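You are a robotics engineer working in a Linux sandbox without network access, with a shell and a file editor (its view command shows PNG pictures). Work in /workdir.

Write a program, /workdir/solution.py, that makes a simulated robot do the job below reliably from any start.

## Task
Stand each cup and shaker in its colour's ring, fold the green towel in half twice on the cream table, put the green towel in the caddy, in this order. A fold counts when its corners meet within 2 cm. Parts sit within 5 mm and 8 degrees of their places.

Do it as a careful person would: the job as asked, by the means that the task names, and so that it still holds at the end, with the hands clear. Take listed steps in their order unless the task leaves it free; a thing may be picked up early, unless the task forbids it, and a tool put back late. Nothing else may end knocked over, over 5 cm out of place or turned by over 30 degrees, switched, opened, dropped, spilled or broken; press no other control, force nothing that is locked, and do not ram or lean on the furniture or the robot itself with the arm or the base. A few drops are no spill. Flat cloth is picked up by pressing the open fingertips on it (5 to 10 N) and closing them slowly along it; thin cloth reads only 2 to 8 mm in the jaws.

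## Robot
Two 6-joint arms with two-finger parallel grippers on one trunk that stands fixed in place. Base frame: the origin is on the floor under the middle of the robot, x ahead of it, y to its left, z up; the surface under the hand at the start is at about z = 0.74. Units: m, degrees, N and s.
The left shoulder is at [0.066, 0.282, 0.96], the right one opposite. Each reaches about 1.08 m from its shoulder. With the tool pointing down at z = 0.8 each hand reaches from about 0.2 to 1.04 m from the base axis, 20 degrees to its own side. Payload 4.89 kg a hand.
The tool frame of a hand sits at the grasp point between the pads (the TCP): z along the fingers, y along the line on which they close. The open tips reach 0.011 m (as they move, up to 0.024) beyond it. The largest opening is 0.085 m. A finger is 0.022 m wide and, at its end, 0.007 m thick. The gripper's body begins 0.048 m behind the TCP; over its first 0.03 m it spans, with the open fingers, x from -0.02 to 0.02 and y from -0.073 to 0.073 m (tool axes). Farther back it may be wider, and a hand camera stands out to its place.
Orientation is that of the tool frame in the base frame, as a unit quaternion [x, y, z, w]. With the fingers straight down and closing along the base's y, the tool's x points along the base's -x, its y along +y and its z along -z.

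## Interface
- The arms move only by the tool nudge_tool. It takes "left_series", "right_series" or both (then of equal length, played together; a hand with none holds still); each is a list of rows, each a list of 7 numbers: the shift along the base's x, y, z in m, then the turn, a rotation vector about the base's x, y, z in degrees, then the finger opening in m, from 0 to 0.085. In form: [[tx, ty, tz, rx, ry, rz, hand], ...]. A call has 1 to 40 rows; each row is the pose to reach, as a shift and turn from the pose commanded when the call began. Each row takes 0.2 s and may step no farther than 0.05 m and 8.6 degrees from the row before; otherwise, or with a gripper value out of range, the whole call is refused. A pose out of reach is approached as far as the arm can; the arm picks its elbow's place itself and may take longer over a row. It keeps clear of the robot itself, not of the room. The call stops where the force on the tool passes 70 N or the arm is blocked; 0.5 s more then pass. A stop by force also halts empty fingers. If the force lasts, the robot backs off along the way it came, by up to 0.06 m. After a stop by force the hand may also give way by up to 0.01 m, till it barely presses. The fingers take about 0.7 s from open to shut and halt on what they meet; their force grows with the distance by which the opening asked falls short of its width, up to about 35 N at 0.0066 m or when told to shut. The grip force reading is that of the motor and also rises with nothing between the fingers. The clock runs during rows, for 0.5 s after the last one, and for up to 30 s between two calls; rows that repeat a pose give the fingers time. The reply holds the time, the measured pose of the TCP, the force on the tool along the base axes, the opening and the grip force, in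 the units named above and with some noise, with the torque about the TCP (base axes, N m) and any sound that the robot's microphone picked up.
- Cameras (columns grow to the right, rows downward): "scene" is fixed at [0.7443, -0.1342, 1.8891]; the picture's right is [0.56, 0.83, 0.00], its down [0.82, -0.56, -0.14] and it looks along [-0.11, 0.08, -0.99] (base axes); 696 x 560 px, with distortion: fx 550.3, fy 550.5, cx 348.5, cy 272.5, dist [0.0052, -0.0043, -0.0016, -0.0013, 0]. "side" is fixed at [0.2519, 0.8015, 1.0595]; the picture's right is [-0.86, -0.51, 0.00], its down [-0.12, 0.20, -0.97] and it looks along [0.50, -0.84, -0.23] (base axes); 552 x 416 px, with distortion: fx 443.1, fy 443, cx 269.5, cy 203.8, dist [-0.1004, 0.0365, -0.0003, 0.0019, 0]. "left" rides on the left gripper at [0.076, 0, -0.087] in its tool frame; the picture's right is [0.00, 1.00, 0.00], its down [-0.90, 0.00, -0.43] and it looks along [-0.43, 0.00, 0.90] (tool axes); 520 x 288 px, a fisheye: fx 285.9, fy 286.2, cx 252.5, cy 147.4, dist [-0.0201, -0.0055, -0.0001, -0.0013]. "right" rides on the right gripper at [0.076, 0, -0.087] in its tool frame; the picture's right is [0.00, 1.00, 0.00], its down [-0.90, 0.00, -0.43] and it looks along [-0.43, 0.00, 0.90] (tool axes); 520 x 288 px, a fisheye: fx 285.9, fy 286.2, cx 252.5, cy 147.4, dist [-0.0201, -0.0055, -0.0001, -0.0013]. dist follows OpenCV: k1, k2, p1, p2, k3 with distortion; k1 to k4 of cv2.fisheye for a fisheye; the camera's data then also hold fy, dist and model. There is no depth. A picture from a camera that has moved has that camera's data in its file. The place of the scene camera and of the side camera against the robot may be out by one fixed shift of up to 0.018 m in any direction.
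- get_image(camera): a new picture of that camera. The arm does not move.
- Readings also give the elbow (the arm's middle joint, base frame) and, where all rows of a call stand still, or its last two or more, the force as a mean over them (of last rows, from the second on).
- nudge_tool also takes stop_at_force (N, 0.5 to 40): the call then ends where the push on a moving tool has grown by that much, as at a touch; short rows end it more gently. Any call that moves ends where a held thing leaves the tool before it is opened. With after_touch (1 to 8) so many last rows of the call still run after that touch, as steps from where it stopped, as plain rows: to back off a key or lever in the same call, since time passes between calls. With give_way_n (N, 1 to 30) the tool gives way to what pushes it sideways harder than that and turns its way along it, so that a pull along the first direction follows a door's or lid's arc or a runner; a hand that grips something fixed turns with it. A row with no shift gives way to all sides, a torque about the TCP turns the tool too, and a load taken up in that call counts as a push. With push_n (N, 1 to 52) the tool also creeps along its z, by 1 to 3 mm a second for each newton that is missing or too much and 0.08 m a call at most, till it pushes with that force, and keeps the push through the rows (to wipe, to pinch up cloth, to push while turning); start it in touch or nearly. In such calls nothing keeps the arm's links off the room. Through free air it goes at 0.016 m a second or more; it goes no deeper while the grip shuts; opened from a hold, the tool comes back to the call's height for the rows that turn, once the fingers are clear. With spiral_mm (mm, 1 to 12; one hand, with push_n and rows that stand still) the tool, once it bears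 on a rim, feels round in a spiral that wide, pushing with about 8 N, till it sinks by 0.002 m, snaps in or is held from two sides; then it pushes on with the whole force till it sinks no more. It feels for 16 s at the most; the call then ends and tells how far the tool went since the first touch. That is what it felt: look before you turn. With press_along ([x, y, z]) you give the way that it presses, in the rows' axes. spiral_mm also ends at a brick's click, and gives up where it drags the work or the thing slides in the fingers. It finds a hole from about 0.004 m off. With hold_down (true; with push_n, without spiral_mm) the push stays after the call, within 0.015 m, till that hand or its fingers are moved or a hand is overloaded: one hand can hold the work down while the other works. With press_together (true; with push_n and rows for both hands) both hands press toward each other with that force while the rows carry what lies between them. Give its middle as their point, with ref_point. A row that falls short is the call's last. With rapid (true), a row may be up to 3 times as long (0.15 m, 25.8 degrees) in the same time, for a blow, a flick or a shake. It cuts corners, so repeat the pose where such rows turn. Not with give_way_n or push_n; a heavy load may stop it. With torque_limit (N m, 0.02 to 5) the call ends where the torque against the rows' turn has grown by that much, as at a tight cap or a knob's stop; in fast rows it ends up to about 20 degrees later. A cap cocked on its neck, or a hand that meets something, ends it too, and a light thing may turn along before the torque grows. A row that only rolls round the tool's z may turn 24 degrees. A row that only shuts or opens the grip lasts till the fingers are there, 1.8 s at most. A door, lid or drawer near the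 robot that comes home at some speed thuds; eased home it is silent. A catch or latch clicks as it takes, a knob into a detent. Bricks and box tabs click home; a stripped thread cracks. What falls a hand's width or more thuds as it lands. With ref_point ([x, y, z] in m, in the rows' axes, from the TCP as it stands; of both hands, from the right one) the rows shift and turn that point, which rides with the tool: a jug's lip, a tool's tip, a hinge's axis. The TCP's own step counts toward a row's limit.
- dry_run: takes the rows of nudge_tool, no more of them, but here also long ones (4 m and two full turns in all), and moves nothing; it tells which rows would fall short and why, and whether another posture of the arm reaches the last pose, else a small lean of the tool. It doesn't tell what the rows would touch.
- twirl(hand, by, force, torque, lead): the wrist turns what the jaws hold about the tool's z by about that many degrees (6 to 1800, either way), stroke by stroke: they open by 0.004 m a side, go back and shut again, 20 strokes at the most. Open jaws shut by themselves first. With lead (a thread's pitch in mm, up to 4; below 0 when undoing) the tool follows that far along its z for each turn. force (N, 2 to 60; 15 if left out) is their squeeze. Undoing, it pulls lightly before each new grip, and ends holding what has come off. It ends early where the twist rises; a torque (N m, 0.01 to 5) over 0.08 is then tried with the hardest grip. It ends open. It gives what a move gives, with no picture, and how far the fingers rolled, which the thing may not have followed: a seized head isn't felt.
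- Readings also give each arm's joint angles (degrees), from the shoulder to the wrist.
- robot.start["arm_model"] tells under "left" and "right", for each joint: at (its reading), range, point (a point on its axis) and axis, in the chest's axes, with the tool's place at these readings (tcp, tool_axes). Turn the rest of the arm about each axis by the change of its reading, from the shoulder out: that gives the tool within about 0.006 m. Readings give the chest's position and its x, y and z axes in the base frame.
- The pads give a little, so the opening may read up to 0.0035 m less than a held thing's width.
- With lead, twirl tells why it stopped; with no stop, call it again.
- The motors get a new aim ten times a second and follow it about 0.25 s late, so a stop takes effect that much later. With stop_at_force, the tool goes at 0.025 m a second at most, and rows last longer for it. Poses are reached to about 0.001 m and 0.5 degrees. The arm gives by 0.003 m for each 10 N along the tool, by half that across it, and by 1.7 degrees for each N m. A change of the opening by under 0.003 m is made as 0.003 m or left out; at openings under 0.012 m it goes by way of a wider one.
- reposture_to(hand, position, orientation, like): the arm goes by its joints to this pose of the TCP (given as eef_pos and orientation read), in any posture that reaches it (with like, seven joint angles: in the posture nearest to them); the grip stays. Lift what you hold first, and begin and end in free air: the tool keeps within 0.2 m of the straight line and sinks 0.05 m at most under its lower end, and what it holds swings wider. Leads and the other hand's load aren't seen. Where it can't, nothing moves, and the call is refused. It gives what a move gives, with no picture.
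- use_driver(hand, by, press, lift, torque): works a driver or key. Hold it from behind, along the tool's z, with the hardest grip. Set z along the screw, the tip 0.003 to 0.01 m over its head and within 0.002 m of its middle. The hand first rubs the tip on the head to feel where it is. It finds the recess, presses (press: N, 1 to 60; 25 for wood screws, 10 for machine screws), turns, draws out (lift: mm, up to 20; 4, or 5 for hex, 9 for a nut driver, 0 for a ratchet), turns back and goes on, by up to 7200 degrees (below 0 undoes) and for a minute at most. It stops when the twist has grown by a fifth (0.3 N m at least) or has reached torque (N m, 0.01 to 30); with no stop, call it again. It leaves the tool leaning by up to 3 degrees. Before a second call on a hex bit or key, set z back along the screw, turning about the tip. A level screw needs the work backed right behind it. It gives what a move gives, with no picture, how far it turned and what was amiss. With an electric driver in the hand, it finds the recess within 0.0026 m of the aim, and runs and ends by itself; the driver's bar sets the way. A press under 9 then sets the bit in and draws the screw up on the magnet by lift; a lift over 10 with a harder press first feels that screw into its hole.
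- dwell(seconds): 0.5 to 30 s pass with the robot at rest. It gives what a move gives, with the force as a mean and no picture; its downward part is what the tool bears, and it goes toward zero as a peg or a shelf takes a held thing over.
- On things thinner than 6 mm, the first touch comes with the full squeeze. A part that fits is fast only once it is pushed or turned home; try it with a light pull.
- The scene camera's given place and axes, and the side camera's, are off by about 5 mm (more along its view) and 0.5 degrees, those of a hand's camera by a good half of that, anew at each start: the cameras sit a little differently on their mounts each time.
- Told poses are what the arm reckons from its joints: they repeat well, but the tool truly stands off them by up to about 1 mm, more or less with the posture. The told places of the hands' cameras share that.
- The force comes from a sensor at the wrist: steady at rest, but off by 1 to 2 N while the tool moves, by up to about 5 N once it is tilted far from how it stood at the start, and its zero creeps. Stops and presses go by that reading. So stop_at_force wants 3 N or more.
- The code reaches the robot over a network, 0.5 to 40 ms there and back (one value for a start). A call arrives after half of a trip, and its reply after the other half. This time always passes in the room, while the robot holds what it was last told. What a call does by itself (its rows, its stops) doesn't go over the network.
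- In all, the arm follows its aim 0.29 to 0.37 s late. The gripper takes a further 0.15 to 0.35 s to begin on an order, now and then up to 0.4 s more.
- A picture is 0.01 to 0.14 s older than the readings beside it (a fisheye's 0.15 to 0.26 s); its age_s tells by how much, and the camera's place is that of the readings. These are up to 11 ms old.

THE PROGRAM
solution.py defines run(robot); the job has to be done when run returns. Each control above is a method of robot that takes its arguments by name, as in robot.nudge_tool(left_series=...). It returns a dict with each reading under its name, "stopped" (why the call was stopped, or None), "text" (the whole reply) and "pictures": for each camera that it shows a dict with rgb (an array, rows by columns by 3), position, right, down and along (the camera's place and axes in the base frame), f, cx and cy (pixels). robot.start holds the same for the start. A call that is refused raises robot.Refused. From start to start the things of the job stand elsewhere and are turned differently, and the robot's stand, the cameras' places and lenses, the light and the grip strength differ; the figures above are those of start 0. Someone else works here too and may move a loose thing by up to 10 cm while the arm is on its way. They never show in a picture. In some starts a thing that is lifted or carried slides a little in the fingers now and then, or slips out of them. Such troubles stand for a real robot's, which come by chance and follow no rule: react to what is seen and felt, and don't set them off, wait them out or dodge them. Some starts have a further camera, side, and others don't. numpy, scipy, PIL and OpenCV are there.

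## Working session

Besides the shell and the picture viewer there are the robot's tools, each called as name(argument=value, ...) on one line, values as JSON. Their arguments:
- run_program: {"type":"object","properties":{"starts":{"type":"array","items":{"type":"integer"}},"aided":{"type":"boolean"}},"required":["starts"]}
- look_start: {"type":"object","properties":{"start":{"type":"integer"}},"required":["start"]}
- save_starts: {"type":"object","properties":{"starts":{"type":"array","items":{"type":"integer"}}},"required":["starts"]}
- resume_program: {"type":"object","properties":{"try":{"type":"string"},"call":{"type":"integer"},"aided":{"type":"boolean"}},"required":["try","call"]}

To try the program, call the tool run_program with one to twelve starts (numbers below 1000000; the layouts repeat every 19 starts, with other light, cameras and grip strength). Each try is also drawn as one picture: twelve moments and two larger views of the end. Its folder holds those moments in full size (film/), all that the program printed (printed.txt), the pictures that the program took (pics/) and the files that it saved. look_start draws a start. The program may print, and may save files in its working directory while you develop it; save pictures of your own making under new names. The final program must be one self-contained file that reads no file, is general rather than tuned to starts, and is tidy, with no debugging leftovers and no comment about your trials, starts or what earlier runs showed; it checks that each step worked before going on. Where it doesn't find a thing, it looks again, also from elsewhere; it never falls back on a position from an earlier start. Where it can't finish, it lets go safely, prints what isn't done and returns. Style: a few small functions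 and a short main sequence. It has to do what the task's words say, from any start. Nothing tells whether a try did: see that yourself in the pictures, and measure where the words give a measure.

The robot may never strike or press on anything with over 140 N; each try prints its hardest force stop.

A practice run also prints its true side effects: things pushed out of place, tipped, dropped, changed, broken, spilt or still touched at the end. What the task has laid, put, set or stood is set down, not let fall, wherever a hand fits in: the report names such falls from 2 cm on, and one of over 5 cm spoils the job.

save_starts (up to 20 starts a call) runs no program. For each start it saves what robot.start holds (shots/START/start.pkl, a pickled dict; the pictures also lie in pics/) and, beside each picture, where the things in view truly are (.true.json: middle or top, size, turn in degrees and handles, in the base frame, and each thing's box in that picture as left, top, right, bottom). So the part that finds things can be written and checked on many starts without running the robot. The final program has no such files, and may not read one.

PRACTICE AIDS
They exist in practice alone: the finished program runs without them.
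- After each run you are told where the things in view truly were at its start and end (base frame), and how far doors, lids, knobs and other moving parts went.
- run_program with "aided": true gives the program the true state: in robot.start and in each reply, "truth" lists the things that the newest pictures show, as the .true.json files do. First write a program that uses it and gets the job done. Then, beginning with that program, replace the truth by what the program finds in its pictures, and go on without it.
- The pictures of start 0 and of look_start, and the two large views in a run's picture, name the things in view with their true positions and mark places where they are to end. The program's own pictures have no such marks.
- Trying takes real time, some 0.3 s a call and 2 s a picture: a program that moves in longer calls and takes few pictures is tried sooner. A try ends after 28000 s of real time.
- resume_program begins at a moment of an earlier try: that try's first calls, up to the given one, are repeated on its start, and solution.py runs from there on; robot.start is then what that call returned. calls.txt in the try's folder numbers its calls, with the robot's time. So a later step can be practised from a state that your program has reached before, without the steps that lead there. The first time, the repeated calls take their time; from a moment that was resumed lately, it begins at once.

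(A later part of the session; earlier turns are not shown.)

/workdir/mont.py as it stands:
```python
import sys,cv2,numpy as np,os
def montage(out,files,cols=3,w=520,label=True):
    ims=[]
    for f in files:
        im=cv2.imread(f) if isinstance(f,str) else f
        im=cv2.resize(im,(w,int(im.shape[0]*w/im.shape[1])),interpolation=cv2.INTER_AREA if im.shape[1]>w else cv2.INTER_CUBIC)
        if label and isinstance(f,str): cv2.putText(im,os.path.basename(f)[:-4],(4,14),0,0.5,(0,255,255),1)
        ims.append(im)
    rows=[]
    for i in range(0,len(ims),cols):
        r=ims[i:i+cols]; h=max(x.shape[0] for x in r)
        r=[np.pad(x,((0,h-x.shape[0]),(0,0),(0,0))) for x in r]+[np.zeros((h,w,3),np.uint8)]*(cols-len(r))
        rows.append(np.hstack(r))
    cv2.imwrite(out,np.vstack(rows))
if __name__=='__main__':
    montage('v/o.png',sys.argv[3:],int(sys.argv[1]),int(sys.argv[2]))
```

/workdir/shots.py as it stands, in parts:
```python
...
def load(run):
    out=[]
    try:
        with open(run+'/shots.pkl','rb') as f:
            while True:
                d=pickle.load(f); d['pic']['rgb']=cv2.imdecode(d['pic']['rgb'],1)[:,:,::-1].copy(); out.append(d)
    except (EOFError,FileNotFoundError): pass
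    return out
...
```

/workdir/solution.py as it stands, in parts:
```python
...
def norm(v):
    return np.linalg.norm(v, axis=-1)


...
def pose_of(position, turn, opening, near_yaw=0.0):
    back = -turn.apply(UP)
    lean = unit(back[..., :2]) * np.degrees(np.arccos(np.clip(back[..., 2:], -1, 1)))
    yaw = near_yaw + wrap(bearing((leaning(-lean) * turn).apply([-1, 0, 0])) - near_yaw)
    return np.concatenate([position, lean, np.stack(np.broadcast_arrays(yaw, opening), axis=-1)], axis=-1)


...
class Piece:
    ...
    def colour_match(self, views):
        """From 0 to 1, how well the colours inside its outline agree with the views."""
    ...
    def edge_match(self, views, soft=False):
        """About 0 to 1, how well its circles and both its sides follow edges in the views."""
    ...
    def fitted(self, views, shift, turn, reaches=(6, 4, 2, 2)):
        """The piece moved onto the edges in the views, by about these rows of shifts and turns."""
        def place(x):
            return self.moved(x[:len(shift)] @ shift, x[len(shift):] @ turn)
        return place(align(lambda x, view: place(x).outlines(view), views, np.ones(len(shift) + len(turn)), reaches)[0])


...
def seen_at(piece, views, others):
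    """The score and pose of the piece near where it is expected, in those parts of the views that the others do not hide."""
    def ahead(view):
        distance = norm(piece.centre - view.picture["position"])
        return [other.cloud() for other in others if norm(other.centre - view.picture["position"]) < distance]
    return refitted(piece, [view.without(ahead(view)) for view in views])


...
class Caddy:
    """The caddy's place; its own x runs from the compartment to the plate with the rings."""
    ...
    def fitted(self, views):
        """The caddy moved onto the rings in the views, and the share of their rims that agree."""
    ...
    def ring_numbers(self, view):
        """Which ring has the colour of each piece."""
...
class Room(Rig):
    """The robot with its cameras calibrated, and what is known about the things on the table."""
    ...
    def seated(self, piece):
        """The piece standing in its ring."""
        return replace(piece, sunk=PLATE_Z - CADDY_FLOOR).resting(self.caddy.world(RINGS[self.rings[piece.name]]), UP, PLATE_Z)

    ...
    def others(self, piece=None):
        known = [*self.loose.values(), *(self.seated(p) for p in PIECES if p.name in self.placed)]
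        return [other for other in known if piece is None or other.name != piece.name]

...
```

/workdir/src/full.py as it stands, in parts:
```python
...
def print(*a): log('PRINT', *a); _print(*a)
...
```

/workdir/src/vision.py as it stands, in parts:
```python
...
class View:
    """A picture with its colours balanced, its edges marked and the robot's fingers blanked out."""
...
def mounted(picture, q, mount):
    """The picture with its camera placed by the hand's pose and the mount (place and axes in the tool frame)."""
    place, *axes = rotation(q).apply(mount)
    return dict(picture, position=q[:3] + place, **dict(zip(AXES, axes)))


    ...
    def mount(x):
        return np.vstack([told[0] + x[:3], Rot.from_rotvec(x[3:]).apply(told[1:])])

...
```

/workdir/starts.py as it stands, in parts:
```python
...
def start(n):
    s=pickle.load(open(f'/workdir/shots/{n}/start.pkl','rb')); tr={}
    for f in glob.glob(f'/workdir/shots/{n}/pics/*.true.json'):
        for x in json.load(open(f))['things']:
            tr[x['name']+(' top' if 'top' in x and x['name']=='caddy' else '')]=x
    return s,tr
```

```bash
cd /workdir && cat src/pieces.py src/caddy.py
```

```text
# ---------------------------------------------------------------- cups and shakers

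PROFILES = {"cup": np.array([[-0.035, 0.0273], [0.035, 0.0282]]),
            "shaker": np.array([[-0.036, 0.016], [0.0251, 0.0158], [0.0321, 0.0157], [0.036, 0.0126]])}
BOARD_Z = 0.748


@dataclass(frozen=True, eq=False)
class Piece:
    """A cup or shaker with its axis from foot to top and its foot sunk that far in a ring; centre and axis may be arrays of guesses."""
    colour: str
    kind: str
    centre: np.ndarray = None
    axis: np.ndarray = None
    sunk: float = 0.0

    @property
    def name(self):
        return f"{self.colour} {self.kind}"

    @property
    def profile(self):
        """Its circles: how far along the axis from the centre, and their radii."""
        return np.maximum(PROFILES[self.kind], PROFILES[self.kind][0] + (self.sunk, -1))

    @property
    def radius(self):
        return self.profile[:, 1].max()

    @property
    def tilt(self):
        return np.degrees(np.arccos(np.clip(self.axis[2], -1, 1)))

    def resting(self, xy, axis=UP, floor=TABLE_Z):
        """The piece with that axis and its lowest point on the floor."""
        along, radius = self.profile.T
        drop = (norm(axis[..., None, :2]) * radius - axis[..., 2:] * along).max(axis=-1)
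        return replace(self, centre=at_height(xy, floor + drop), axis=axis)

    def settled(self):
        """The fitted pose made upright or level, and set on the table, where it nearly is."""
        axis = {0: UP, 6: self.lying(bearing(self.axis)), 12: -UP}.get(round(self.tilt / 15), self.axis)
        floor = self.centre[2] - self.resting(self.centre, axis, 0.0).centre[2]
        return self.resting(self.centre, axis, floor if floor > TABLE_Z + 0.002 else TABLE_Z)

    def lying(self, direction):
        """Its axis when it lies on its side."""
        rise, widening = self.profile[1] - self.profile[0]
        return unit(at_height(heading(direction), widening / rise))

    def frame(self):
        side = unit(np.cross(UP, self.axis) + (0, 1e-6, 0))
        return Rot.from_matrix(np.column_stack([np.cross(side, self.axis), side, self.axis]))

    def moved(self, shift, turn=(0.0, 0.0, 0.0)):
        return replace(self, centre=self.centre + shift, axis=Rot.from_rotvec(turn).apply(self.axis))

    def cloud(self):
        along, angle = np.meshgrid(np.linspace(*self.profile[[0, -1], 0], 12), np.arange(0, 360, 15))
        rings = np.interp(along, *self.profile.T)[..., None] * heading(angle)
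        return self.centre + self.frame().apply(at_height(rings, along).reshape(-1, 3))

    def seen_from(self, view):
        """The camera's height along the axis and distance from it, and the axes toward and across it."""
        to_camera = view.picture["position"] - self.centre
        height = dot(to_camera, self.axis)[..., None]
        out = to_camera - height * self.axis
        return height, norm(out)[..., None] + 1e-6, unit(out), np.cross(self.axis, unit(out))

    def pixels(self, view, local):
        """Pixels of points given as (toward the camera, across, along the axis)."""
        axes = np.stack([*self.seen_from(view)[2:], self.axis], axis=-2)
        return project(view.picture, self.centre[..., None, None, :] + local @ axes[..., None, :, :])

    def outlines(self, view, count=28):
        """Its circles and its two sides as curves of pixels, and which of their points face the camera."""
        height, distance = self.seen_from(view)[:2]
        along, radius = self.profile.T
        around = heading((np.arange(count) + 0.5) * 360 / count)
        limit = (radius[:-1] + (height - along[:-1]) * np.diff(radius) / np.diff(along)) / distance
        limits = np.concatenate([np.where(height < along[0], -2, 2), limit, np.where(height > along[-1], -2, 2)], axis=-1)
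        circles = at_height(radius[:, None, None] * around, along[:, None])
        t = np.linspace(0.05, 0.95, count)
        turn = heading(np.degrees(np.arccos(np.clip(limit[..., :1], -1, 1))) * [-1, 1])[..., None, :]
        sides = at_height(np.interp(t, (0, 1), radius[:2])[:, None] * turn, np.interp(t, (0, 1), along[:2]))
        curves = np.concatenate([np.broadcast_to(circles, sides.shape[:-3] + circles.shape), sides], axis=-3)
        shown = around[:, 0] > np.minimum(limits[..., :-1], limits[..., 1:])[..., None]
        shown[..., 0, :] &= not self.sunk
        has_sides = np.broadcast_to(abs(limit[..., :1, None]) < 0.8, sides.shape[:-1])
        return self.pixels(view, curves), np.concatenate([shown, has_sides], axis=-2)

    def colour_match(self, views):
        """From 0 to 1, how well the colours inside its outline agree with the views."""
        along, side = np.meshgrid(np.linspace(self.sunk - 0.028, 0.028, 6), np.array([-0.6, 0, 0.6]) * self.profile[0, 1])
        sums = 0
        for view in views:
            height, distance = (v[..., None] for v in self.seen_from(view)[:2])
            pixels = self.pixels(view, np.stack([0 * along, side, along], axis=-1))
            surface = along + (height - along) * np.minimum(self.radius / distance, 1)
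            capped = (surface > self.profile[1, 0]) & (self.kind == "shaker")
            clear, like = sample(view.clear, pixels), sample(view.likeness(self.colour), pixels)
            metal = np.maximum(sample(view.likeness("white"), pixels), 0.6 * (1 - like))
            sums = sums + np.sum([like * clear * ~capped, clear * ~capped, metal * clear * capped, clear * capped], axis=(-1, -2))
        return (sums[0] + 0.6) / (sums[1] + 2) * (0.5 + 0.5 * (sums[2] + 1) / (sums[3] + 1))

    def edge_match(self, views, soft=False):
        """About 0 to 1, how well its circles and both its sides follow edges in the views."""
        total = length = 0
        for view in views:
            curves, shown = self.outlines(view, 14 if soft else 28)
            steps = np.gradient(curves, axis=-2)
            weight = shown * sample(view.clear, curves) * np.minimum(norm(steps), 20)
            total = total + (edge_strength(view, curves, across(unit(steps)), soft) * weight).sum(axis=-1)
            length = length + weight.sum(axis=-1)
        parts = np.maximum(total, 0) / (length + 8)
        return (parts ** 0.5 * length).sum(axis=-1) ** 2 / (length.sum(axis=-1) + 40) ** 2

    def match(self, views, soft=False):
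        return self.edge_match(views, soft) * np.sqrt(0.02 + self.colour_match(views))

    def fitted(self, views, shift, turn, reaches=(6, 4, 2, 2)):
        """The piece moved onto the edges in the views, by about these rows of shifts and turns."""
        def place(x):
            return self.moved(x[:len(shift)] @ shift, x[len(shift):] @ turn)
        return place(align(lambda x, view: place(x).outlines(view), views, np.ones(len(shift) + len(turn)), reaches)[0])


PIECES = ([Piece(colour, "cup") for colour in ("red", "yellow", "blue", "orange")]
          + [Piece(colour, "shaker") for colour in ("purple", "green", "black", "white")])


def overhead(grid, views, image, z):
    """The mean over the views of image(view), as seen from above at height z."""
    total, clear = (sum(grid.view(view.picture, f(view), z) for view in views) for f in (image, lambda view: view.clear))
    return total / (clear + 0.1)


def disc(radius):
    return cv2.getStructuringElement(cv2.MORPH_ELLIPSE, (2 * round(radius) + 1,) * 2)


def towel_mask(grid, views, z):
    """Where the towel is: the largest green patch, with its stripes filled in."""
    green = (overhead(grid, views, lambda view: view.likeness("towel") * view.clear, z) > 0.4).astype(np.uint8)
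    labels, count = ndimage.label(cv2.morphologyEx(green, cv2.MORPH_CLOSE, disc(0.012 / grid.cell)))
    areas = np.bincount(labels.ravel(), minlength=2)[1:] * grid.cell ** 2
    return ndimage.binary_fill_holes(labels == np.argmax(areas) + 1) & (areas.max() > 0.008)


def likely_spots(cue, views, grid, area, count):
    """Places within the area where that cue stands out."""
    like = overhead(grid, views, lambda view: view.likeness(cue) * view.clear, TABLE_Z + 0.028)
    blob = (ndimage.gaussian_filter(like, 2.5) - 0.6 * ndimage.gaussian_filter(like, 7)) * area
    peaks = (blob == ndimage.maximum_filter(blob, 7)) & (blob > max(0.004, 0.15 * blob.max()))
    return list(grid.xy[peaks][np.argsort(-blob[peaks])[:count]])


def rough_poses(piece, views, spot):
    """The best few of many standing, leaning and lying poses near that spot, with their scores."""
    axes = np.vstack([UP, unit(at_height(heading(np.arange(0, 360, 45)), 3.7)), piece.lying(np.arange(0, 360, 15))])
    offsets = Grid((0, 0), 0.021, 0.006).xy.reshape(-1, 2)
    a, o, floor = (v.ravel() for v in np.meshgrid(range(len(axes)), range(len(offsets)), (0.003, 0.028)))
    guess = piece.resting(spot + offsets[o], axes[a], TABLE_Z + floor)
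    likely = np.argsort(-guess.colour_match(views) - (a == 0) + 0.1 * (floor > 0.01))[:2400 if piece.colour == "white" else 900]
    guess = replace(guess, centre=guess.centre[likely], axis=guess.axis[likely])
    score = guess.match(views, soft=True)
    for bonus in ((a[likely] == 0), 0, 0):
        i = np.argmax(score + bonus)
        yield score[i], replace(guess, centre=guess.centre[i], axis=guess.axis[i])
        score[(guess.axis @ guess.axis[i] > 0.98) & (norm(guess.centre - guess.centre[i]) < 0.012)] = -1


def refitted(piece, views):
    """The score and pose of the piece moved onto the edges in the views; a leaning one may turn out upright."""
    shifts, turns = 0.005 * np.eye(3), 0.08 * np.eye(3)
    if piece.sunk:
        fit = piece.fitted(views, 0.2 * shifts, 0 * turns, (4, 3, 2))
        return fit.match(views), piece
    fits = [(0.9, piece.fitted(views, shifts, turns))]
    if piece.tilt < 25:
        fits.append((0.95, replace(piece, axis=UP).fitted(views, shifts, 0 * turns)))
        fits += [(1.0, piece.resting(piece.centre, UP, floor).fitted(views, shifts * (1, 1, 0.05), 0 * turns, (9, 6, 4, 2, 2)))
                 for floor in (TABLE_Z, BOARD_Z)]
    score, best = max(((weight * fit.match(views), fit) for weight, fit in fits), key=lambda found: found[0])
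    return score, best.settled()


def seen_at(piece, views, others):
    """The score and pose of the piece near where it is expected, in those parts of the views that the others do not hide."""
    def ahead(view):
        distance = norm(piece.centre - view.picture["position"])
        return [other.cloud() for other in others if norm(other.centre - view.picture["position"]) < distance]
    return refitted(piece, [view.without(ahead(view)) for view in views])


def mouth_first(cup, views):
    """The lying cup, turned end for end if the views show its dark hollow at the foot or none at the top."""
    vote, rings = 0.0, np.array([0.01, 0.017, 0.023, 0.0268])[:, None, None] * heading(np.arange(0, 360, 15))
    for view in views:
        height, distance = np.ravel(cup.seen_from(view)[:2])
        pixels = cup.pixels(view, at_height(rings, np.sign(height) * 0.035))
        light = sample(view.colour, pixels)[..., 2]
        in_view = ramp((abs(height) - 0.035) / distance, 0.15, 0.6) * sample(view.clear, pixels).mean() ** 4
        vote += np.sign(height) * in_view * np.clip(np.median(light[3]) - np.quantile(light[:3], 0.2) - 0.4, -0.2, 0.3)
    return cup if vote > -0.03 else replace(cup, axis=cup.axis * (-1, -1, 1))


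def find_piece(piece, views, grid, others):
    """The score and pose of the piece's best fit to the views on that grid."""
    views = [view.without([other.cloud() for other in others]) for view in views]
    towel = towel_mask(grid, views, TABLE_Z + 0.015)
    cue = "outlined" if piece.colour == "white" else piece.colour
    spots = likely_spots(cue, views, grid, ~towel, 4) + likely_spots(cue, views, grid, towel, 3)
    spots += likely_spots("outlined", views, grid, ~towel, 8)[4 * (cue == "outlined"):] * (piece.kind == "shaker")

    def ranked(found):
        crowded = any(norm(found[1].centre - other.centre) < 0.028 for other in others)
        on_towel = piece.colour in ("green", "white", "black") and grid.read(towel, found[1].centre[:2]) > 0.5
        return found[0] * (0.0 if crowded else 0.65 if on_towel else 1.0)

    rough = sorted((found for spot in spots for found in rough_poses(piece, views, spot)), key=ranked, reverse=True)
    again = [found for _, guess in rough[:4] for found in rough_poses(piece, views, guess.centre[:2])]
    fits = [refitted(guess, views) for _, guess in rough[:4] + sorted(again, key=ranked, reverse=True)[:5]]
    fits += [refitted(replace(fit, axis=fit.axis * (-1, -1, 1)), views) for _, fit in fits if fit.tilt > 60]
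    score, best = max([(0.0, piece)] + [(ranked(found), found[1]) for found in fits], key=lambda found: found[0])
    return score, mouth_first(best, views) if score and best.kind == "cup" and best.tilt > 60 else best


# ---------------------------------------------------------------- the caddy

CADDY_HALF = np.array([0.18, 0.155])
CADDY_FLOOR, PLATE_Z, CADDY_TOP = 0.746, 0.77, 0.776
COMPARTMENT, COMPARTMENT_HALF = np.array([-0.062, 0.0]), np.array([0.112, 0.149])
RINGS = np.array([(x, y) for x in (0.1398, 0.0757) for y in (0.105, 0.035, -0.035, -0.105)])
RING_KINDS = ["cup"] * 4 + ["shaker"] * 4
RING_INNER, RING_OUTER = np.repeat([0.029, 0.0175], 4), np.repeat([0.0344, 0.0224], 4)


@dataclass(frozen=True, eq=False)
class Caddy:
    """The caddy's place; its own x runs from the compartment to the plate with the rings."""
    centre: np.ndarray
    yaw: float

    def world(self, xy):
        return self.centre + turned(xy, self.yaw)

    def circles(self, radii):
        return at_height(self.world(RINGS[:, None] + radii[:, None, None] * heading(np.arange(0, 361, 10))), PLATE_Z)

    def cloud(self):
        xy = Grid((0, 0), CADDY_HALF, 0.005).xy.reshape(-1, 2)
        wall = (abs(xy) > CADDY_HALF - 0.007).any(axis=1)
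        return at_height(self.world(xy), np.where(wall, CADDY_TOP, PLATE_Z))[wall | (xy[:, 0] > 0.048)]

    def fitted(self, views):
        """The caddy moved onto the rings in the views, and the share of their rims that agree."""
        def place(x):
            return Caddy(self.centre + x[:2], self.yaw + x[2])

        def outlines(x, view, radii):
            curves = project(view.picture, np.concatenate([place(x).circles(r) for r in radii]))
            return curves, np.ones(curves.shape[:2], bool)

        rough = align(lambda x, view: outlines(x, view, [(RING_INNER + RING_OUTER) / 2]), views, (0.004, 0.004, 1.0),
                      (9, 6, 4), lambda view, pixels, _: sample(view.likeness("paint"), pixels))[0]
        fine, agreement = align(lambda x, view: outlines(rough + x, view, [RING_OUTER]), views, (0.002, 0.002, 0.5), (3, 2, 2))
        return place(rough + fine), agreement

    def ring_numbers(self, view):
        """Which ring has the colour of each piece."""
        colours = np.median(sample(view.colour, project(view.picture, self.circles((RING_INNER + RING_OUTER) / 2))), axis=1)
        strength, light = norm(colours[:, :2]), colours[:, 2]
        misfits = [abs(wrap(bearing(colours) - HUES[p.colour][0])) / 90 - strength if p.colour in HUES
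                   else strength + (light if p.colour == "black" else -light) for p in PIECES]
        other_kind = np.array([[p.kind != kind for kind in RING_KINDS] for p in PIECES])
        return dict(zip((p.name for p in PIECES), linear_sum_assignment(np.array(misfits) + 100 * other_kind)[1]))


def find_caddy(views, grid, yaws):
    """The best place on the grid for a wooden box with painted rings."""
    wood = overhead(grid, views, lambda view: view.likeness("wood") * view.clear, PLATE_Z)
    paint = overhead(grid, views, lambda view: view.likeness("paint") * view.clear, PLATE_Z)
    paint = cv2.morphologyEx(paint, cv2.MORPH_TOPHAT, disc(0.036 / grid.cell))
    around, found = Grid((0, 0), 0.28, grid.cell).xy, []
    for yaw in yaws:
        xy = turned(around, -yaw)
        off_ring = abs(norm(xy[:, :, None] - RINGS) - (RING_INNER + RING_OUTER) / 2).min(axis=-1)
        beyond = (abs(xy) - CADDY_HALF).max(axis=-1)
        box, rings = (beyond < 0) - 0.5 * (beyond < 0.03), 8.0 * (off_ring < 0.004)
        score = sum(cv2.filter2D(image, -1, template, borderType=cv2.BORDER_CONSTANT) for image, template in ((wood, box), (paint, rings)))
        found.append((score.max(), Caddy(grid.xy.reshape(-1, 2)[np.argmax(score)], yaw)))
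    return max(found, key=lambda f: f[0])[1]
```

View /workdir/runs/036_start197/film.png

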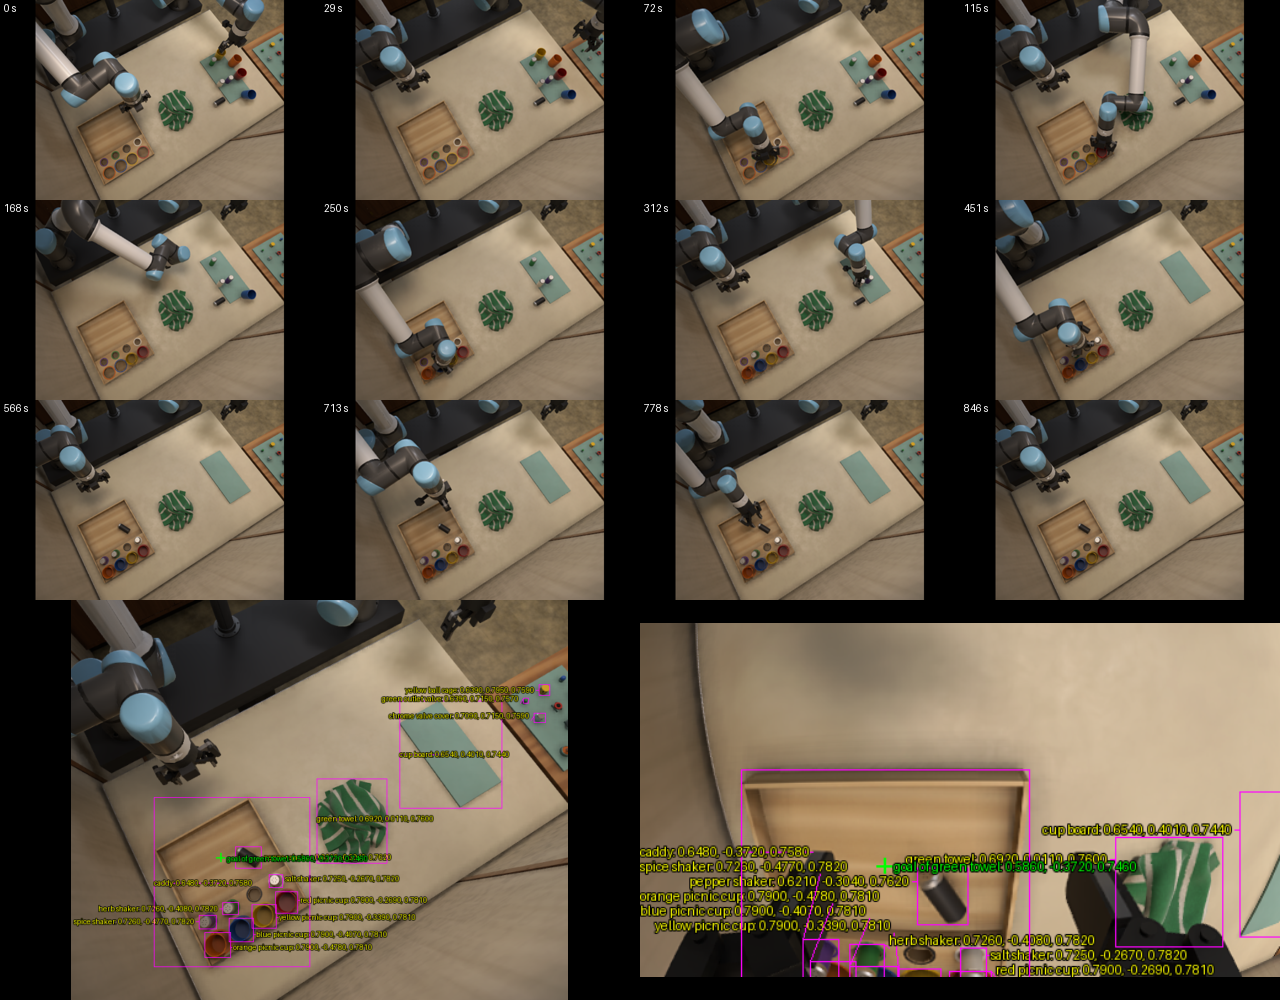

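```bash
cd /workdir && cat shots.py | head -30; for s in 197 199; do echo == $s; ls runs/036_start$s/pics | grep png | tr '\n' ' ' | sed 's/\.png//g'; echo; grep -v -E "nudge_tool$|dwell$|get_image$" runs/036_start$s/calls.txt | head; done; head -c 1500 runs/036_start197/pics/014_left.json; nproc
```

```text
import pickle,sys,cv2,glob,numpy as np
from mont import montage
def load(run):
    out=[]
    try:
        with open(run+'/shots.pkl','rb') as f:
            while True:
                d=pickle.load(f); d['pic']['rgb']=cv2.imdecode(d['pic']['rgb'],1)[:,:,::-1].copy(); out.append(d)
    except (EOFError,FileNotFoundError): pass
    return out
def bgr(d,extra=''):
    im=d['pic']['rgb'][:,:,::-1].copy()
    cv2.putText(im,f"{extra}#{d['n']} {d['tag']}",(4,22),0,0.7,(0,255,255),2); return im
if __name__=='__main__':
    cols,w=int(sys.argv[1]),int(sys.argv[2]); cond=sys.argv[3]
    ims=[]
    for r in sys.argv[4:]:
        for run in sorted(glob.glob('runs/'+r)):
            for d in load(run):
                if eval(cond,dict(n=d['n'],cam=d['cam'],tag=d['tag'])): ims.append(bgr(d,run.split('start')[1]))
    montage('v/o.png',ims,cols,w); print(len(ims))
== 197
000_left 000_right 000_scene 000_side 003_scene 006_right 010_scene 014_left 018_left 022_left 028_right 037_right 045_right 051_left 062_left 070_left 074_left 082_left 090_left 095_right 103_right 111_right 116_left 124_left 131_left 136_right 145_right 153_right 157_right 165_right 175_right 179_left 187_left 196_left 200_right 209_right 219_right 223_right 231_right 238_right 241_right 250_scene 253_right 256_right 259_right 262_right 266_right 269_right 272_right 275_right 284_scene 287_right 290_right 293_right 296_right 299_right 303_right 306_right 313_scene 316_right 319_right 322_right 325_right 328_right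 332_right 335_right 338_right 346_scene 349_right 352_right 355_right 358_right 361_right 364_right 368_right 375_scene 378_right 381_right 384_right 387_right 390_right 393_right 397_right 405_scene 408_right 411_right 414_right 417_right 420_right 423_right 426_right 430_right 438_scene 441_right 444_right 447_right 450_right 453_right 456_right 459_right 
== 199
000_left 000_right 000_scene 000_side 003_scene 006_right 010_scene 014_left 018_left 022_left 028_right 037_right 047_right 052_left 061_left 069_left 076_left 085_left 089_left 097_left 104_left 109_right 117_right 126_right 131_left 138_left 146_left 151_right 159_right 167_right 171_right 178_right 188_right 191_right 199_right 207_right 210_right 218_right 227_right 231_left 239_left 247_left 250_left 254_left 258_right 265_right 272_right 279_right 292_right 295_right 298_right 301_scene 304_left 307_left 310_left 313_left 316_left 320_left 323_left 326_left 329_left 332_left 335_left 339_left 343_right 350_right 359_right 362_scene 365_right 368_right 371_right 374_right 377_right 380_right 383_right 387_scene 390_left 393_left 396_left 399_left 402_left 405_left 409_left 412_left 415_left 418_left 421_left 424_left 427_left 430_left 434_left 437_left 440_left 443_left 447_right 450_right 453_right 457_right 460_right 463_right 466_right 469_right 472_right 475_right 478_right 482_right 485_right 488_right 491_right 494_right 497_right 500_right 
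{"position": [0.656, 0.362, 1.1315], "right": [-1.0, 0.0015, 0.0022], "down": [0.0023, 0.9031, 0.4293], "along": [-0.0014, 0.4294, -0.9031], "f": 285.9, "cx": 252.5, "cy": 147.4, "fy": 286.2, "dist": [-0.0201, -0.0055, -0.0001, -0.0013], "model": "fisheye", "age_s": 0.186}2
```

```bash
cd /workdir && cat > pm.py <<'EOF'
import sys,cv2,glob,json
from mont import montage
run=sys.argv[1]; cols,w=int(sys.argv[2]),int(sys.argv[3])
ims=[]
for n in sys.argv[4:]:
    for f in sorted(glob.glob(f'runs/{run}/pics/{int(n):03d}_*.png')):
        im=cv2.imread(f); j=json.load(open(f[:-4]+'.json'))
        cv2.putText(im,f.split('/')[-1][:-4],(4,22),0,0.7,(0,255,255),2); ims.append(im)
        print(f.split('/')[-1],j['position'],j['along'],j['right'])
montage('v/o.png',ims,cols,w)
EOF
python3 pm.py 036_start197 3 520 238 241 275 303 306 332 335 338 368 397 430 459; sed -n 232,340p runs/036_start197/calls.txt | tr '\n' ';' | sed 's/nudge_tool/n/g; s/get_image/IMG/g'
```

```text
238_right.png [0.4065, 0.0637, 0.9893] [-0.2272, -0.2262, -0.9472] [-0.7095, 0.7047, 0.0019]
241_right.png [0.3031, -0.04, 0.9622] [0.3829, 0.3863, -0.8392] [-0.7084, 0.7059, 0.0018]
275_right.png [0.4781, -0.3505, 0.8899] [0.799, 0.2479, -0.5478] [-0.4438, 0.8578, -0.2591]
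303_right.png [0.4725, -0.3097, 1.1319] [0.4326, 0.004, -0.9016] [-0.0063, 1.0, 0.0013]
306_right.png [0.5811, -0.2014, 1.1324] [0.0022, -0.4296, -0.903] [1.0, 0.0095, -0.0021]
332_right.png [0.4472, -0.1867, 1.1323] [0.4352, 0.0006, -0.9003] [-0.0051, 1.0, -0.0017]
335_right.png [0.5558, -0.2946, 1.1322] [0.0024, 0.4335, -0.9012] [-1.0, 0.0001, -0.0025]
338_right.png [0.4787, -0.3524, 0.8907] [0.8011, 0.2535, -0.5421] [-0.4503, 0.852, -0.267]
368_right.png [0.6372, -0.3855, 1.1352] [-0.1427, 0.3508, -0.9255] [-0.9884, -0.0015, 0.1518]
397_right.png [0.5564, -0.2941, 1.1324] [-0.0025, 0.4265, -0.9044] [-1.0, -0.0007, 0.0024]
430_right.png [0.4784, -0.3532, 0.8898] [0.8002, 0.2536, -0.5434] [-0.4492, 0.8538, -0.2631]
459_right.png [0.6365, -0.3862, 1.136] [-0.1366, 0.3516, -0.9261] [-0.9889, 0.0067, 0.1484]
232 486.2 s IMG;233 490.6 s n;234 491.6 s dwell;235 491.7 s IMG;236 497.9 s n;237 498.9 s dwell;238 498.9 s IMG;239 499.8 s n;240 502.6 s n;241 503.4 s n;242 504.5 s n;243 505.3 s n;244 508.1 s n;245 509.1 s dwell;246 509.1 s IMG;247 512.8 s n;248 513.8 s dwell;249 513.8 s IMG;250 518.3 s n;251 519.4 s dwell;252 519.4 s IMG;253 523.8 s n;254 524.8 s dwell;255 524.8 s IMG;256 529.2 s n;257 530.2 s dwell;258 530.2 s IMG;259 533.5 s n;260 534.5 s dwell;261 534.5 s IMG;262 538.9 s n;263 539.9 s dwell;264 539.9 s IMG;265 544.3 s n;266 545.3 s dwell;267 545.3 s IMG;268 552.3 s n;269 557.9 s n;270 558.7 s n;271 559.6 s n;272 565.2 s n;273 566.2 s dwell;274 566.2 s IMG;275 569.7 s n;276 570.7 s dwell;277 570.7 s IMG;278 575.2 s n;279 576.2 s dwell;280 576.2 s IMG;281 580.6 s n;282 581.6 s dwell;283 581.6 s IMG;284 586.0 s n;285 587.0 s dwell;286 587.0 s IMG;287 590.9 s n;288 591.9 s dwell;289 591.9 s IMG;290 596.3 s n;291 597.3 s dwell;292 597.3 s IMG;293 601.7 s n;294 602.7 s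 dwell;295 602.7 s IMG;296 608.8 s n;297 609.8 s dwell;298 609.8 s IMG;299 610.6 s n;300 613.5 s n;301 614.3 s n;302 615.3 s n;303 616.1 s n;304 618.9 s n;305 619.9 s dwell;306 619.9 s IMG;307 623.3 s n;308 624.3 s dwell;309 624.3 s IMG;310 628.9 s n;311 629.9 s dwell;312 629.9 s IMG;313 634.3 s n;314 635.3 s dwell;315 635.3 s IMG;316 639.7 s n;317 640.7 s dwell;318 640.7 s IMG;319 644.1 s n;320 645.1 s dwell;321 645.1 s IMG;322 649.6 s n;323 650.6 s dwell;324 650.6 s IMG;325 655.0 s n;326 656.0 s dwell;327 656.0 s IMG;328 662.9 s n;329 668.0 s n;330 668.8 s n;331 669.8 s n;332 675.4 s n;333 676.4 s dwell;334 676.4 s IMG;335 679.9 s n;336 680.9 s dwell;337 680.9 s IMG;338 685.4 s n;339 686.4 s dwell;340 686.5 s IMG;
```

View /workdir/v/o.png

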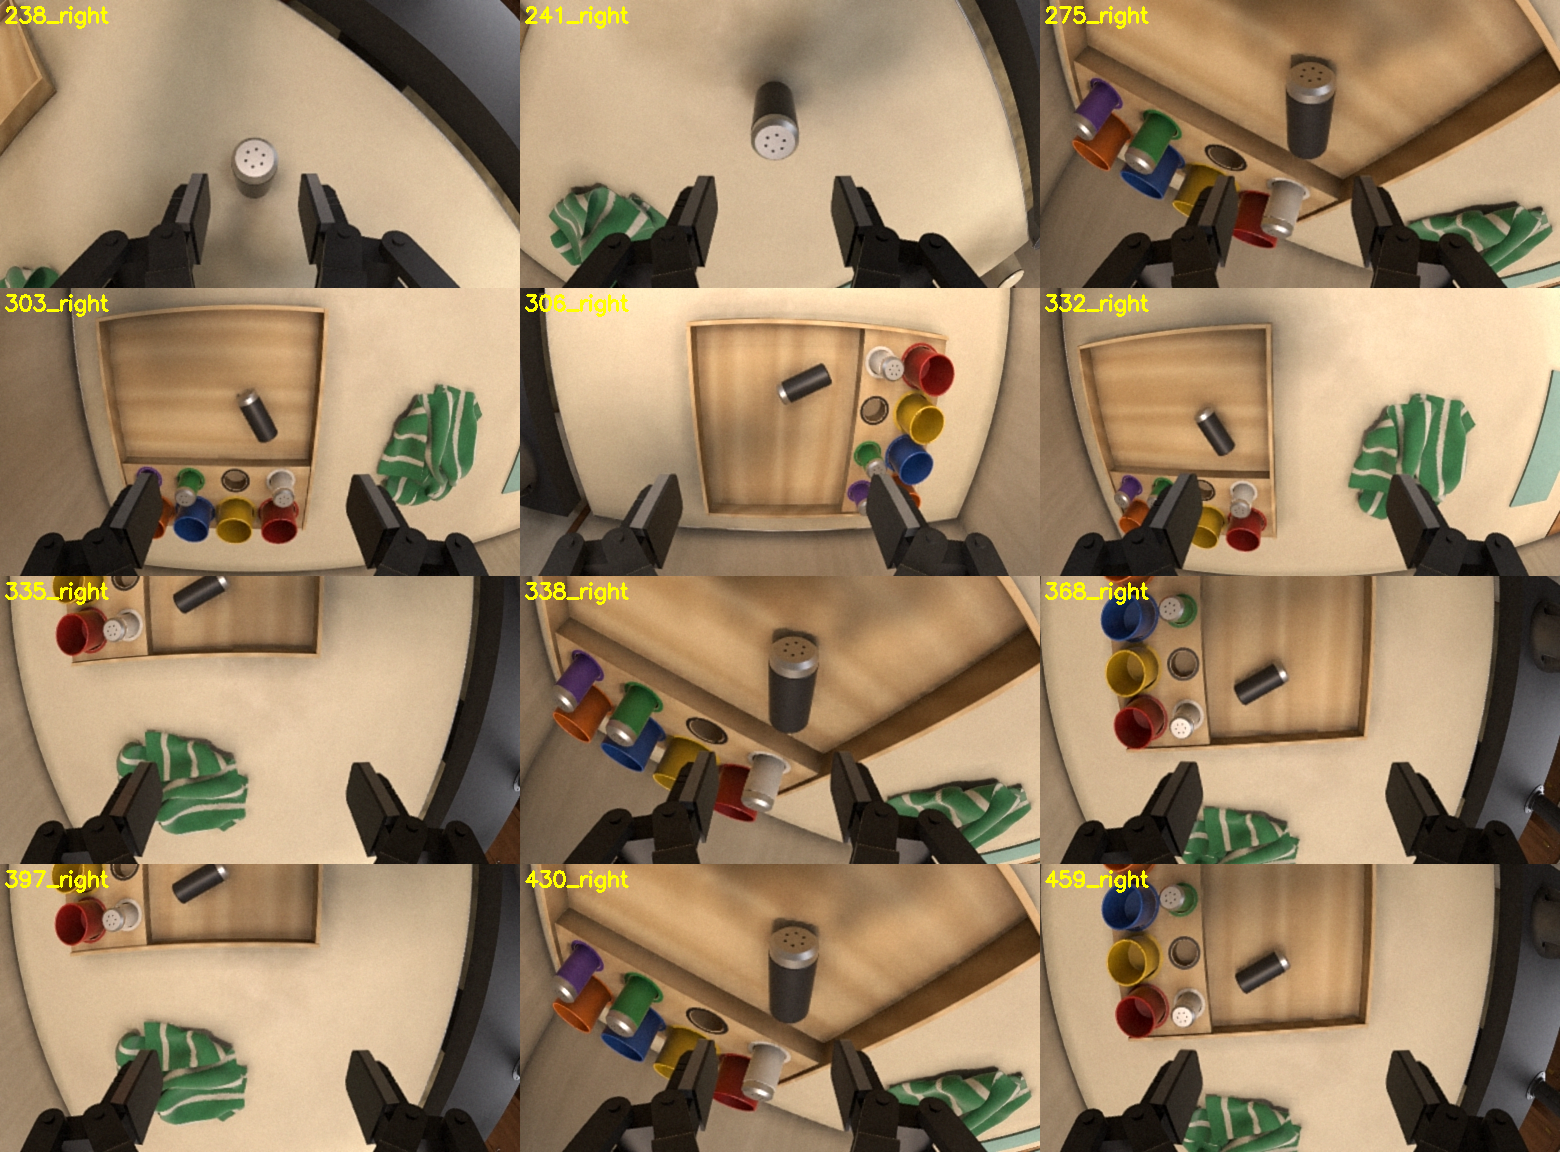

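```bash
cd /workdir && python3 pm.py 036_start199 4 400 272 279 292 295 298 304 343 350 359 365 368 371 374 377 380 383
```

```text
272_right.png [0.6571, -0.3261, 0.9341] [0.4204, -0.1081, -0.9008] [0.2463, 0.9692, -0.0014]
279_right.png [0.6629, -0.3254, 0.9307] [0.4183, -0.1095, -0.9017] [0.2558, 0.9667, 0.0013]
292_right.png [0.3768, 0.0961, 1.133] [0.0005, -0.4317, -0.902] [1.0, 0.003, -0.0008]
295_right.png [0.2683, -0.0123, 1.1321] [0.4323, 0.0002, -0.9018] [0.0062, 1.0, 0.0032]
298_right.png [0.3762, -0.1208, 1.1317] [0.0031, 0.4297, -0.903] [-1.0, 0.0049, -0.0011]
304_left.png [0.3774, 0.3003, 1.1312] [0.0017, 0.4316, -0.9021] [-1.0, 0.0058, 0.0009]
343_right.png [0.3415, -0.0805, 0.9729] [0.2189, 0.3715, -0.9023] [-0.8613, 0.5081, 0.0003]
350_right.png [0.6644, -0.3185, 0.938] [0.4169, -0.1112, -0.9021] [0.2601, 0.9656, 0.0011]
359_right.png [0.6665, -0.3189, 0.9788] [0.416, -0.1145, -0.9021] [0.2601, 0.9656, -0.0026]
365_right.png [0.721, -0.3619, 1.1124] [0.2874, -0.0828, -0.9542] [-0.0038, 0.9961, -0.0876]
368_right.png [0.8143, -0.4433, 1.0565] [-0.1383, 0.3559, -0.9242] [-0.9886, 0.0069, 0.1505]
371_right.png [0.6748, -0.3714, 1.053] [0.4231, 0.0002, -0.9061] [0.0039, 1.0, 0.002]
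374_right.png [0.7702, -0.2756, 1.0524] [-0.002, -0.4258, -0.9048] [1.0, 0.0016, -0.003]
377_right.png [0.6624, -0.2601, 1.1326] [-0.0024, -0.4258, -0.9048] [1.0, 0.0009, -0.0031]
380_right.png [0.5548, -0.3671, 1.1321] [0.4254, -0.0044, -0.905] [0.0033, 1.0, -0.0033]
383_right.png [0.7184, -0.4433, 1.1365] [-0.137, 0.347, -0.9278] [-0.9887, 0.0102, 0.1498]
```

View /workdir/v/o.png

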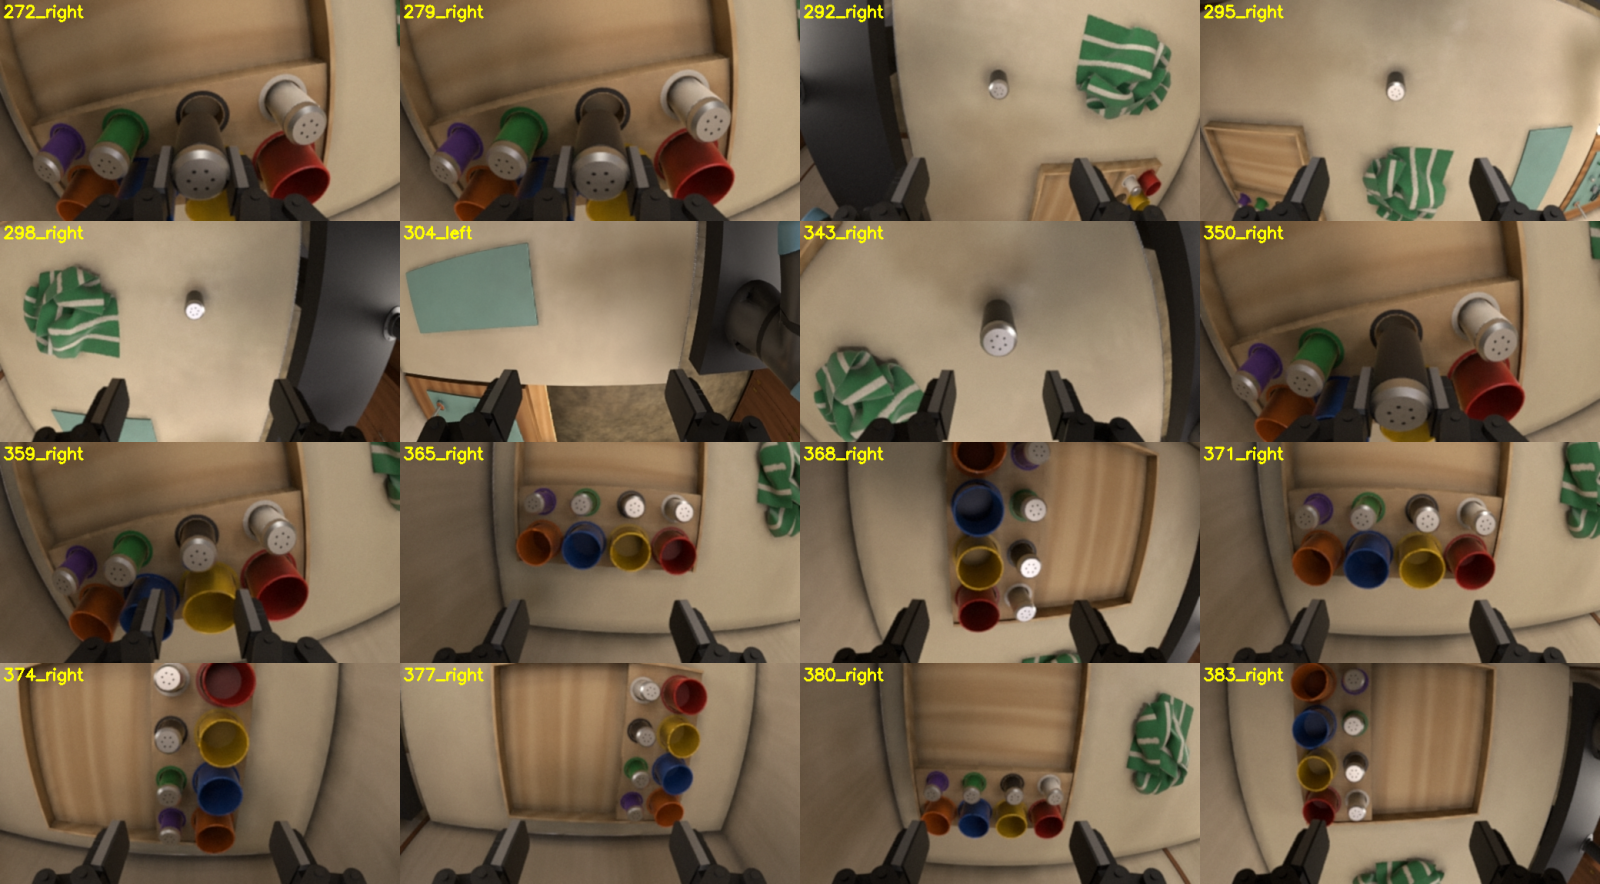

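```bash
cd /workdir && sed -n '/^def align/,$p' src/vision.py | sed -n 1,140p | grep -n -A14 "^def mounted" ; cat > off.py <<'EOF'
import json,cv2,numpy as np,glob,importlib.util,sys
def load_solution(path='solution.py'):
    spec=importlib.util.spec_from_file_location('sol',path); m=importlib.util.module_from_spec(spec); sys.modules['sol']=m; spec.loader.exec_module(m); return m
def pic(run,n,cam=None):
    f=glob.glob(f'runs/{run}/pics/{n:03d}_{cam or "*"}.png')[0]
    j=json.load(open(f[:-4]+'.json')); p={k:(np.array(v) if isinstance(v,list) else v) for k,v in j.items()}
    p['rgb']=cv2.imread(f)[:,:,::-1].copy(); p['cam']=f.split('_')[-1][:-4]; return p
def hand_pose(S,p,opening=0.085):
    from scipy.spatial.transform import Rotation as Rot
    a,d,r=p['along'],p['down'],p['right']
    z=0.9*a-0.43*d; z/=np.linalg.norm(z); x=np.cross(r,z); x/=np.linalg.norm(x)
    R=Rot.from_matrix(np.column_stack([x,np.cross(z,x),z]))
    return p['position']-R.apply([0.076,0,-0.087]),R
class Fake:
    Refused=Exception
def room_of(S,run):
    r=Fake(); pics={c:pic(run,0,c) for c in ('scene','left','right')}
    r.start={'pictures':pics}
    for h in ('left','right'):
        t,R=hand_pose(S,pics[h]); r.start.update({h+'_eef_pos':t,h+'_orientation':R.as_quat(),h+'_width':0.085,h+'_force':[0,0,0]})
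    return S.Room(r)
def view(S,room,run,n,opening=0.085):
    p=pic(run,n); cam=p['cam']
    if cam=='scene': return S.View(p,room.white[cam],[])
    t,R=hand_pose(S,p); q=S.pose_of(t,R,opening)
    return S.View(S.mounted(p,q,room.mount[cam]),room.white[cam],[q])
EOF
cat > t_199.py <<'EOF'
from off import *
S=load_solution()
run='036_start199'; room=room_of(S,run)
v=view(S,room,run,365)
rough=S.Caddy(np.array([0.659,-0.373]),-1.0)
room.caddy,ag=rough.fitted([v]); print(room.caddy,ag)
room.rings=room.caddy.ring_numbers(view(S,room,run,6)) if 0 else {p.name:i for p,i in zip(S.PIECES,(0,1,2,3,7,6,5,4))}
room.placed={p.name for p in S.PIECES}
views=[view(S,room,run,n) for n in (368,371,374)]
for p in S.PIECES:
    s=room.seated(p)
    print(p.name,np.round(s.centre,3),round(S.seen_at(s,views,room.others(p))[0],3),[round(S.seen_at(s,[w],room.others(p))[0],3) for w in views], round(s.colour_match(views),2), round(s.edge_match(views),2))
EOF
python3 t_199.py
```

```text
41:def mounted(picture, q, mount):
42-    """The picture with its camera placed by the hand's pose and the mount (place and axes in the tool frame)."""
43-    place, *axes = rotation(q).apply(mount)
44-    return dict(picture, position=q[:3] + place, **dict(zip(AXES, axes)))
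45-
46-
47-def find_mount(pictures, poses):
48-    """How a hand's camera truly sits, from where its pictures show the open pads."""
49-    told = rotation(poses[0]).inv().apply([pictures[0]["position"] - poses[0][:3], *(pictures[0][a] for a in AXES)])
50-    half, tip = FULL_OPEN / 2, tip_reach(FULL_OPEN) - 0.0007
51-    corners = np.array([(-0.0102, half + 0.0003, tip - 0.03), (-0.0102, half, tip),
52-                        (0.0102, half, tip), (0.0102, half + 0.007, tip)])
53-    pad = np.linspace(corners[:-1], corners[1:], 18, axis=1)[:, 2:-2]
54-    pads = DOWN.apply(np.concatenate([pad, pad * (1, -1, 1)]).reshape(-1, 3)).reshape(6, -1, 3)
55-
Caddy(centre=array([ 0.6634969 , -0.36789652]), yaw=np.float64(-1.8142590187479593)) 0.7244356746995699
red cup [ 0.807 -0.267  0.781] 0.252 [np.float64(0.146), np.float64(0.26), np.float64(0.194)] 0.84 0.25
yellow cup [ 0.804 -0.337  0.781] 0.3 [np.float64(0.107), np.float64(0.389), np.float64(0.191)] 0.87 0.3
blue cup [ 0.802 -0.407  0.781] 0.258 [np.float64(0.131), np.float64(0.363), np.float64(0.137)] 0.78 0.26
orange cup [ 0.8   -0.477  0.781] 0.238 [np.float64(0.158), np.float64(0.256), np.float64(0.125)] 0.85 0.25
purple shaker [ 0.736 -0.475  0.782] 0.143 [np.float64(0.002), np.float64(0.173), np.float64(0.071)] 0.63 0.14
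green shaker [ 0.738 -0.405  0.782] 0.11 [np.float64(0.05), np.float64(0.186), np.float64(0.046)] 0.25 0.17
black shaker [ 0.74  -0.335  0.782] 0.108 [np.float64(0.019), np.float64(0.21), np.float64(0.049)] 0.28 0.17
white shaker [ 0.742 -0.265  0.782] 0.072 [np.float64(0.041), np.float64(0.137), np.float64(0.074)] 0.31 0.1
```

```bash
cd /workdir && for s in 194 196 200; do echo == $s; ls runs/036_start$s/pics | grep png | sed 's/\.png//g' | sort -n | awk -F_ '$1>230' | tr '\n' ' ' | sed 's/_right/r/g; s/_left/l/g; s/_scene/S/g'; echo; done
```

```text
== 194
236r 239r 247r 254r 258r 266r 274r 277r 284r 292r 295S 298r 301r 304r 307r 311S 314l 315r 331l 346S 351r 368S 371l 372r 388l 395l 416r 423r 450l 457l 478r 485r 506S 509l 510r 524l 532l 552r 560r 579l 595S 600l 618l 619r 642l 643r 658l 659r 676l 677r 693l 694r 698S 701l 702r 717l 732S 737r 755l 756r 772l 773r 789l 790r 806l 807r 823l 824r 827S 830l 831r 845l 866r 873r 892l 916r 936S 939l 940r 955r 975l 995r 1015l 
== 196
232r 235r 242r 249r 254l 257l 261l 264l 271l 279l 283r 290r 298r 301S 304r 307r 310r 313r 316S 319l 320r 335l 350S 356r 375l 376r 395l 396r 413l 414r 430l 431r 434S 437l 438r 453l 473r 481r 501l 515S 520r 540l 541r 558l 559r 576l 577r 593l 594r 597S 600l 601r 615l 622l 647r 654r 674l 681l 702r 709r 728S 731l 732r 747l 754l 776r 783r 803l 810l 817l 831S 836l 853l 854r 869l 870r 888l 889r 907l 908r 925l 926r 942l 943r 946S 949l 950r 964l 971l 978l 993S 998r 1016l 1017r 1035l 1036r 1056l 1057r 1073l 1074r 1093l 1094r 1111l 1112r 1127l 1128r 1131S 1134r 1146r 1149S 1152r 1155r 1158r 1161r 
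== 200
231l 234l 237S 240l 243l 246l 250l 253l 256l 259l 263l 266l 269l 272l 275l 279l 282l 285l 288l 302l 305l 309l 313r 320r 328r 331S 334r 337r 340r 343r 346S 349l 350r 365r 380S 385r 403l 404r 420l 421r 437l 438r 456l 457r 460S 463l 464r 478r 486r 506l 513l 533r 547S 553S 559S 564l 582l 583r 600l 601r 619l 620r 636l 637r 654l 655r 671l 672r 675S 678l 679r 694r 709S 715S 720r 737l 738r 754l 755r 770l 771r 786l 787r 791S 794l 795r 809r 816r 837l 857r 864r 872r 892l 913S 916l 917r 931l 938l 945l 968r 988l 995l 1003l 1023r 1047S 1050l 1051r 1065r 1086l 1107r 1127l 
```

```bash
cd /workdir && python3 pm.py 036_start196 7 280 375 395 413 430 434 453 473 481 501 515 520 540 558 576 593 597 615 622 647 654 674 681 702 709 728 747 754 776 783 803 810 817 831 836 853 869 888 907 925 942 964 971 978 993 1016 1035 1056 1073 1093 1111 1127 1131 1146 >/dev/null
```

```text
(no output)
```

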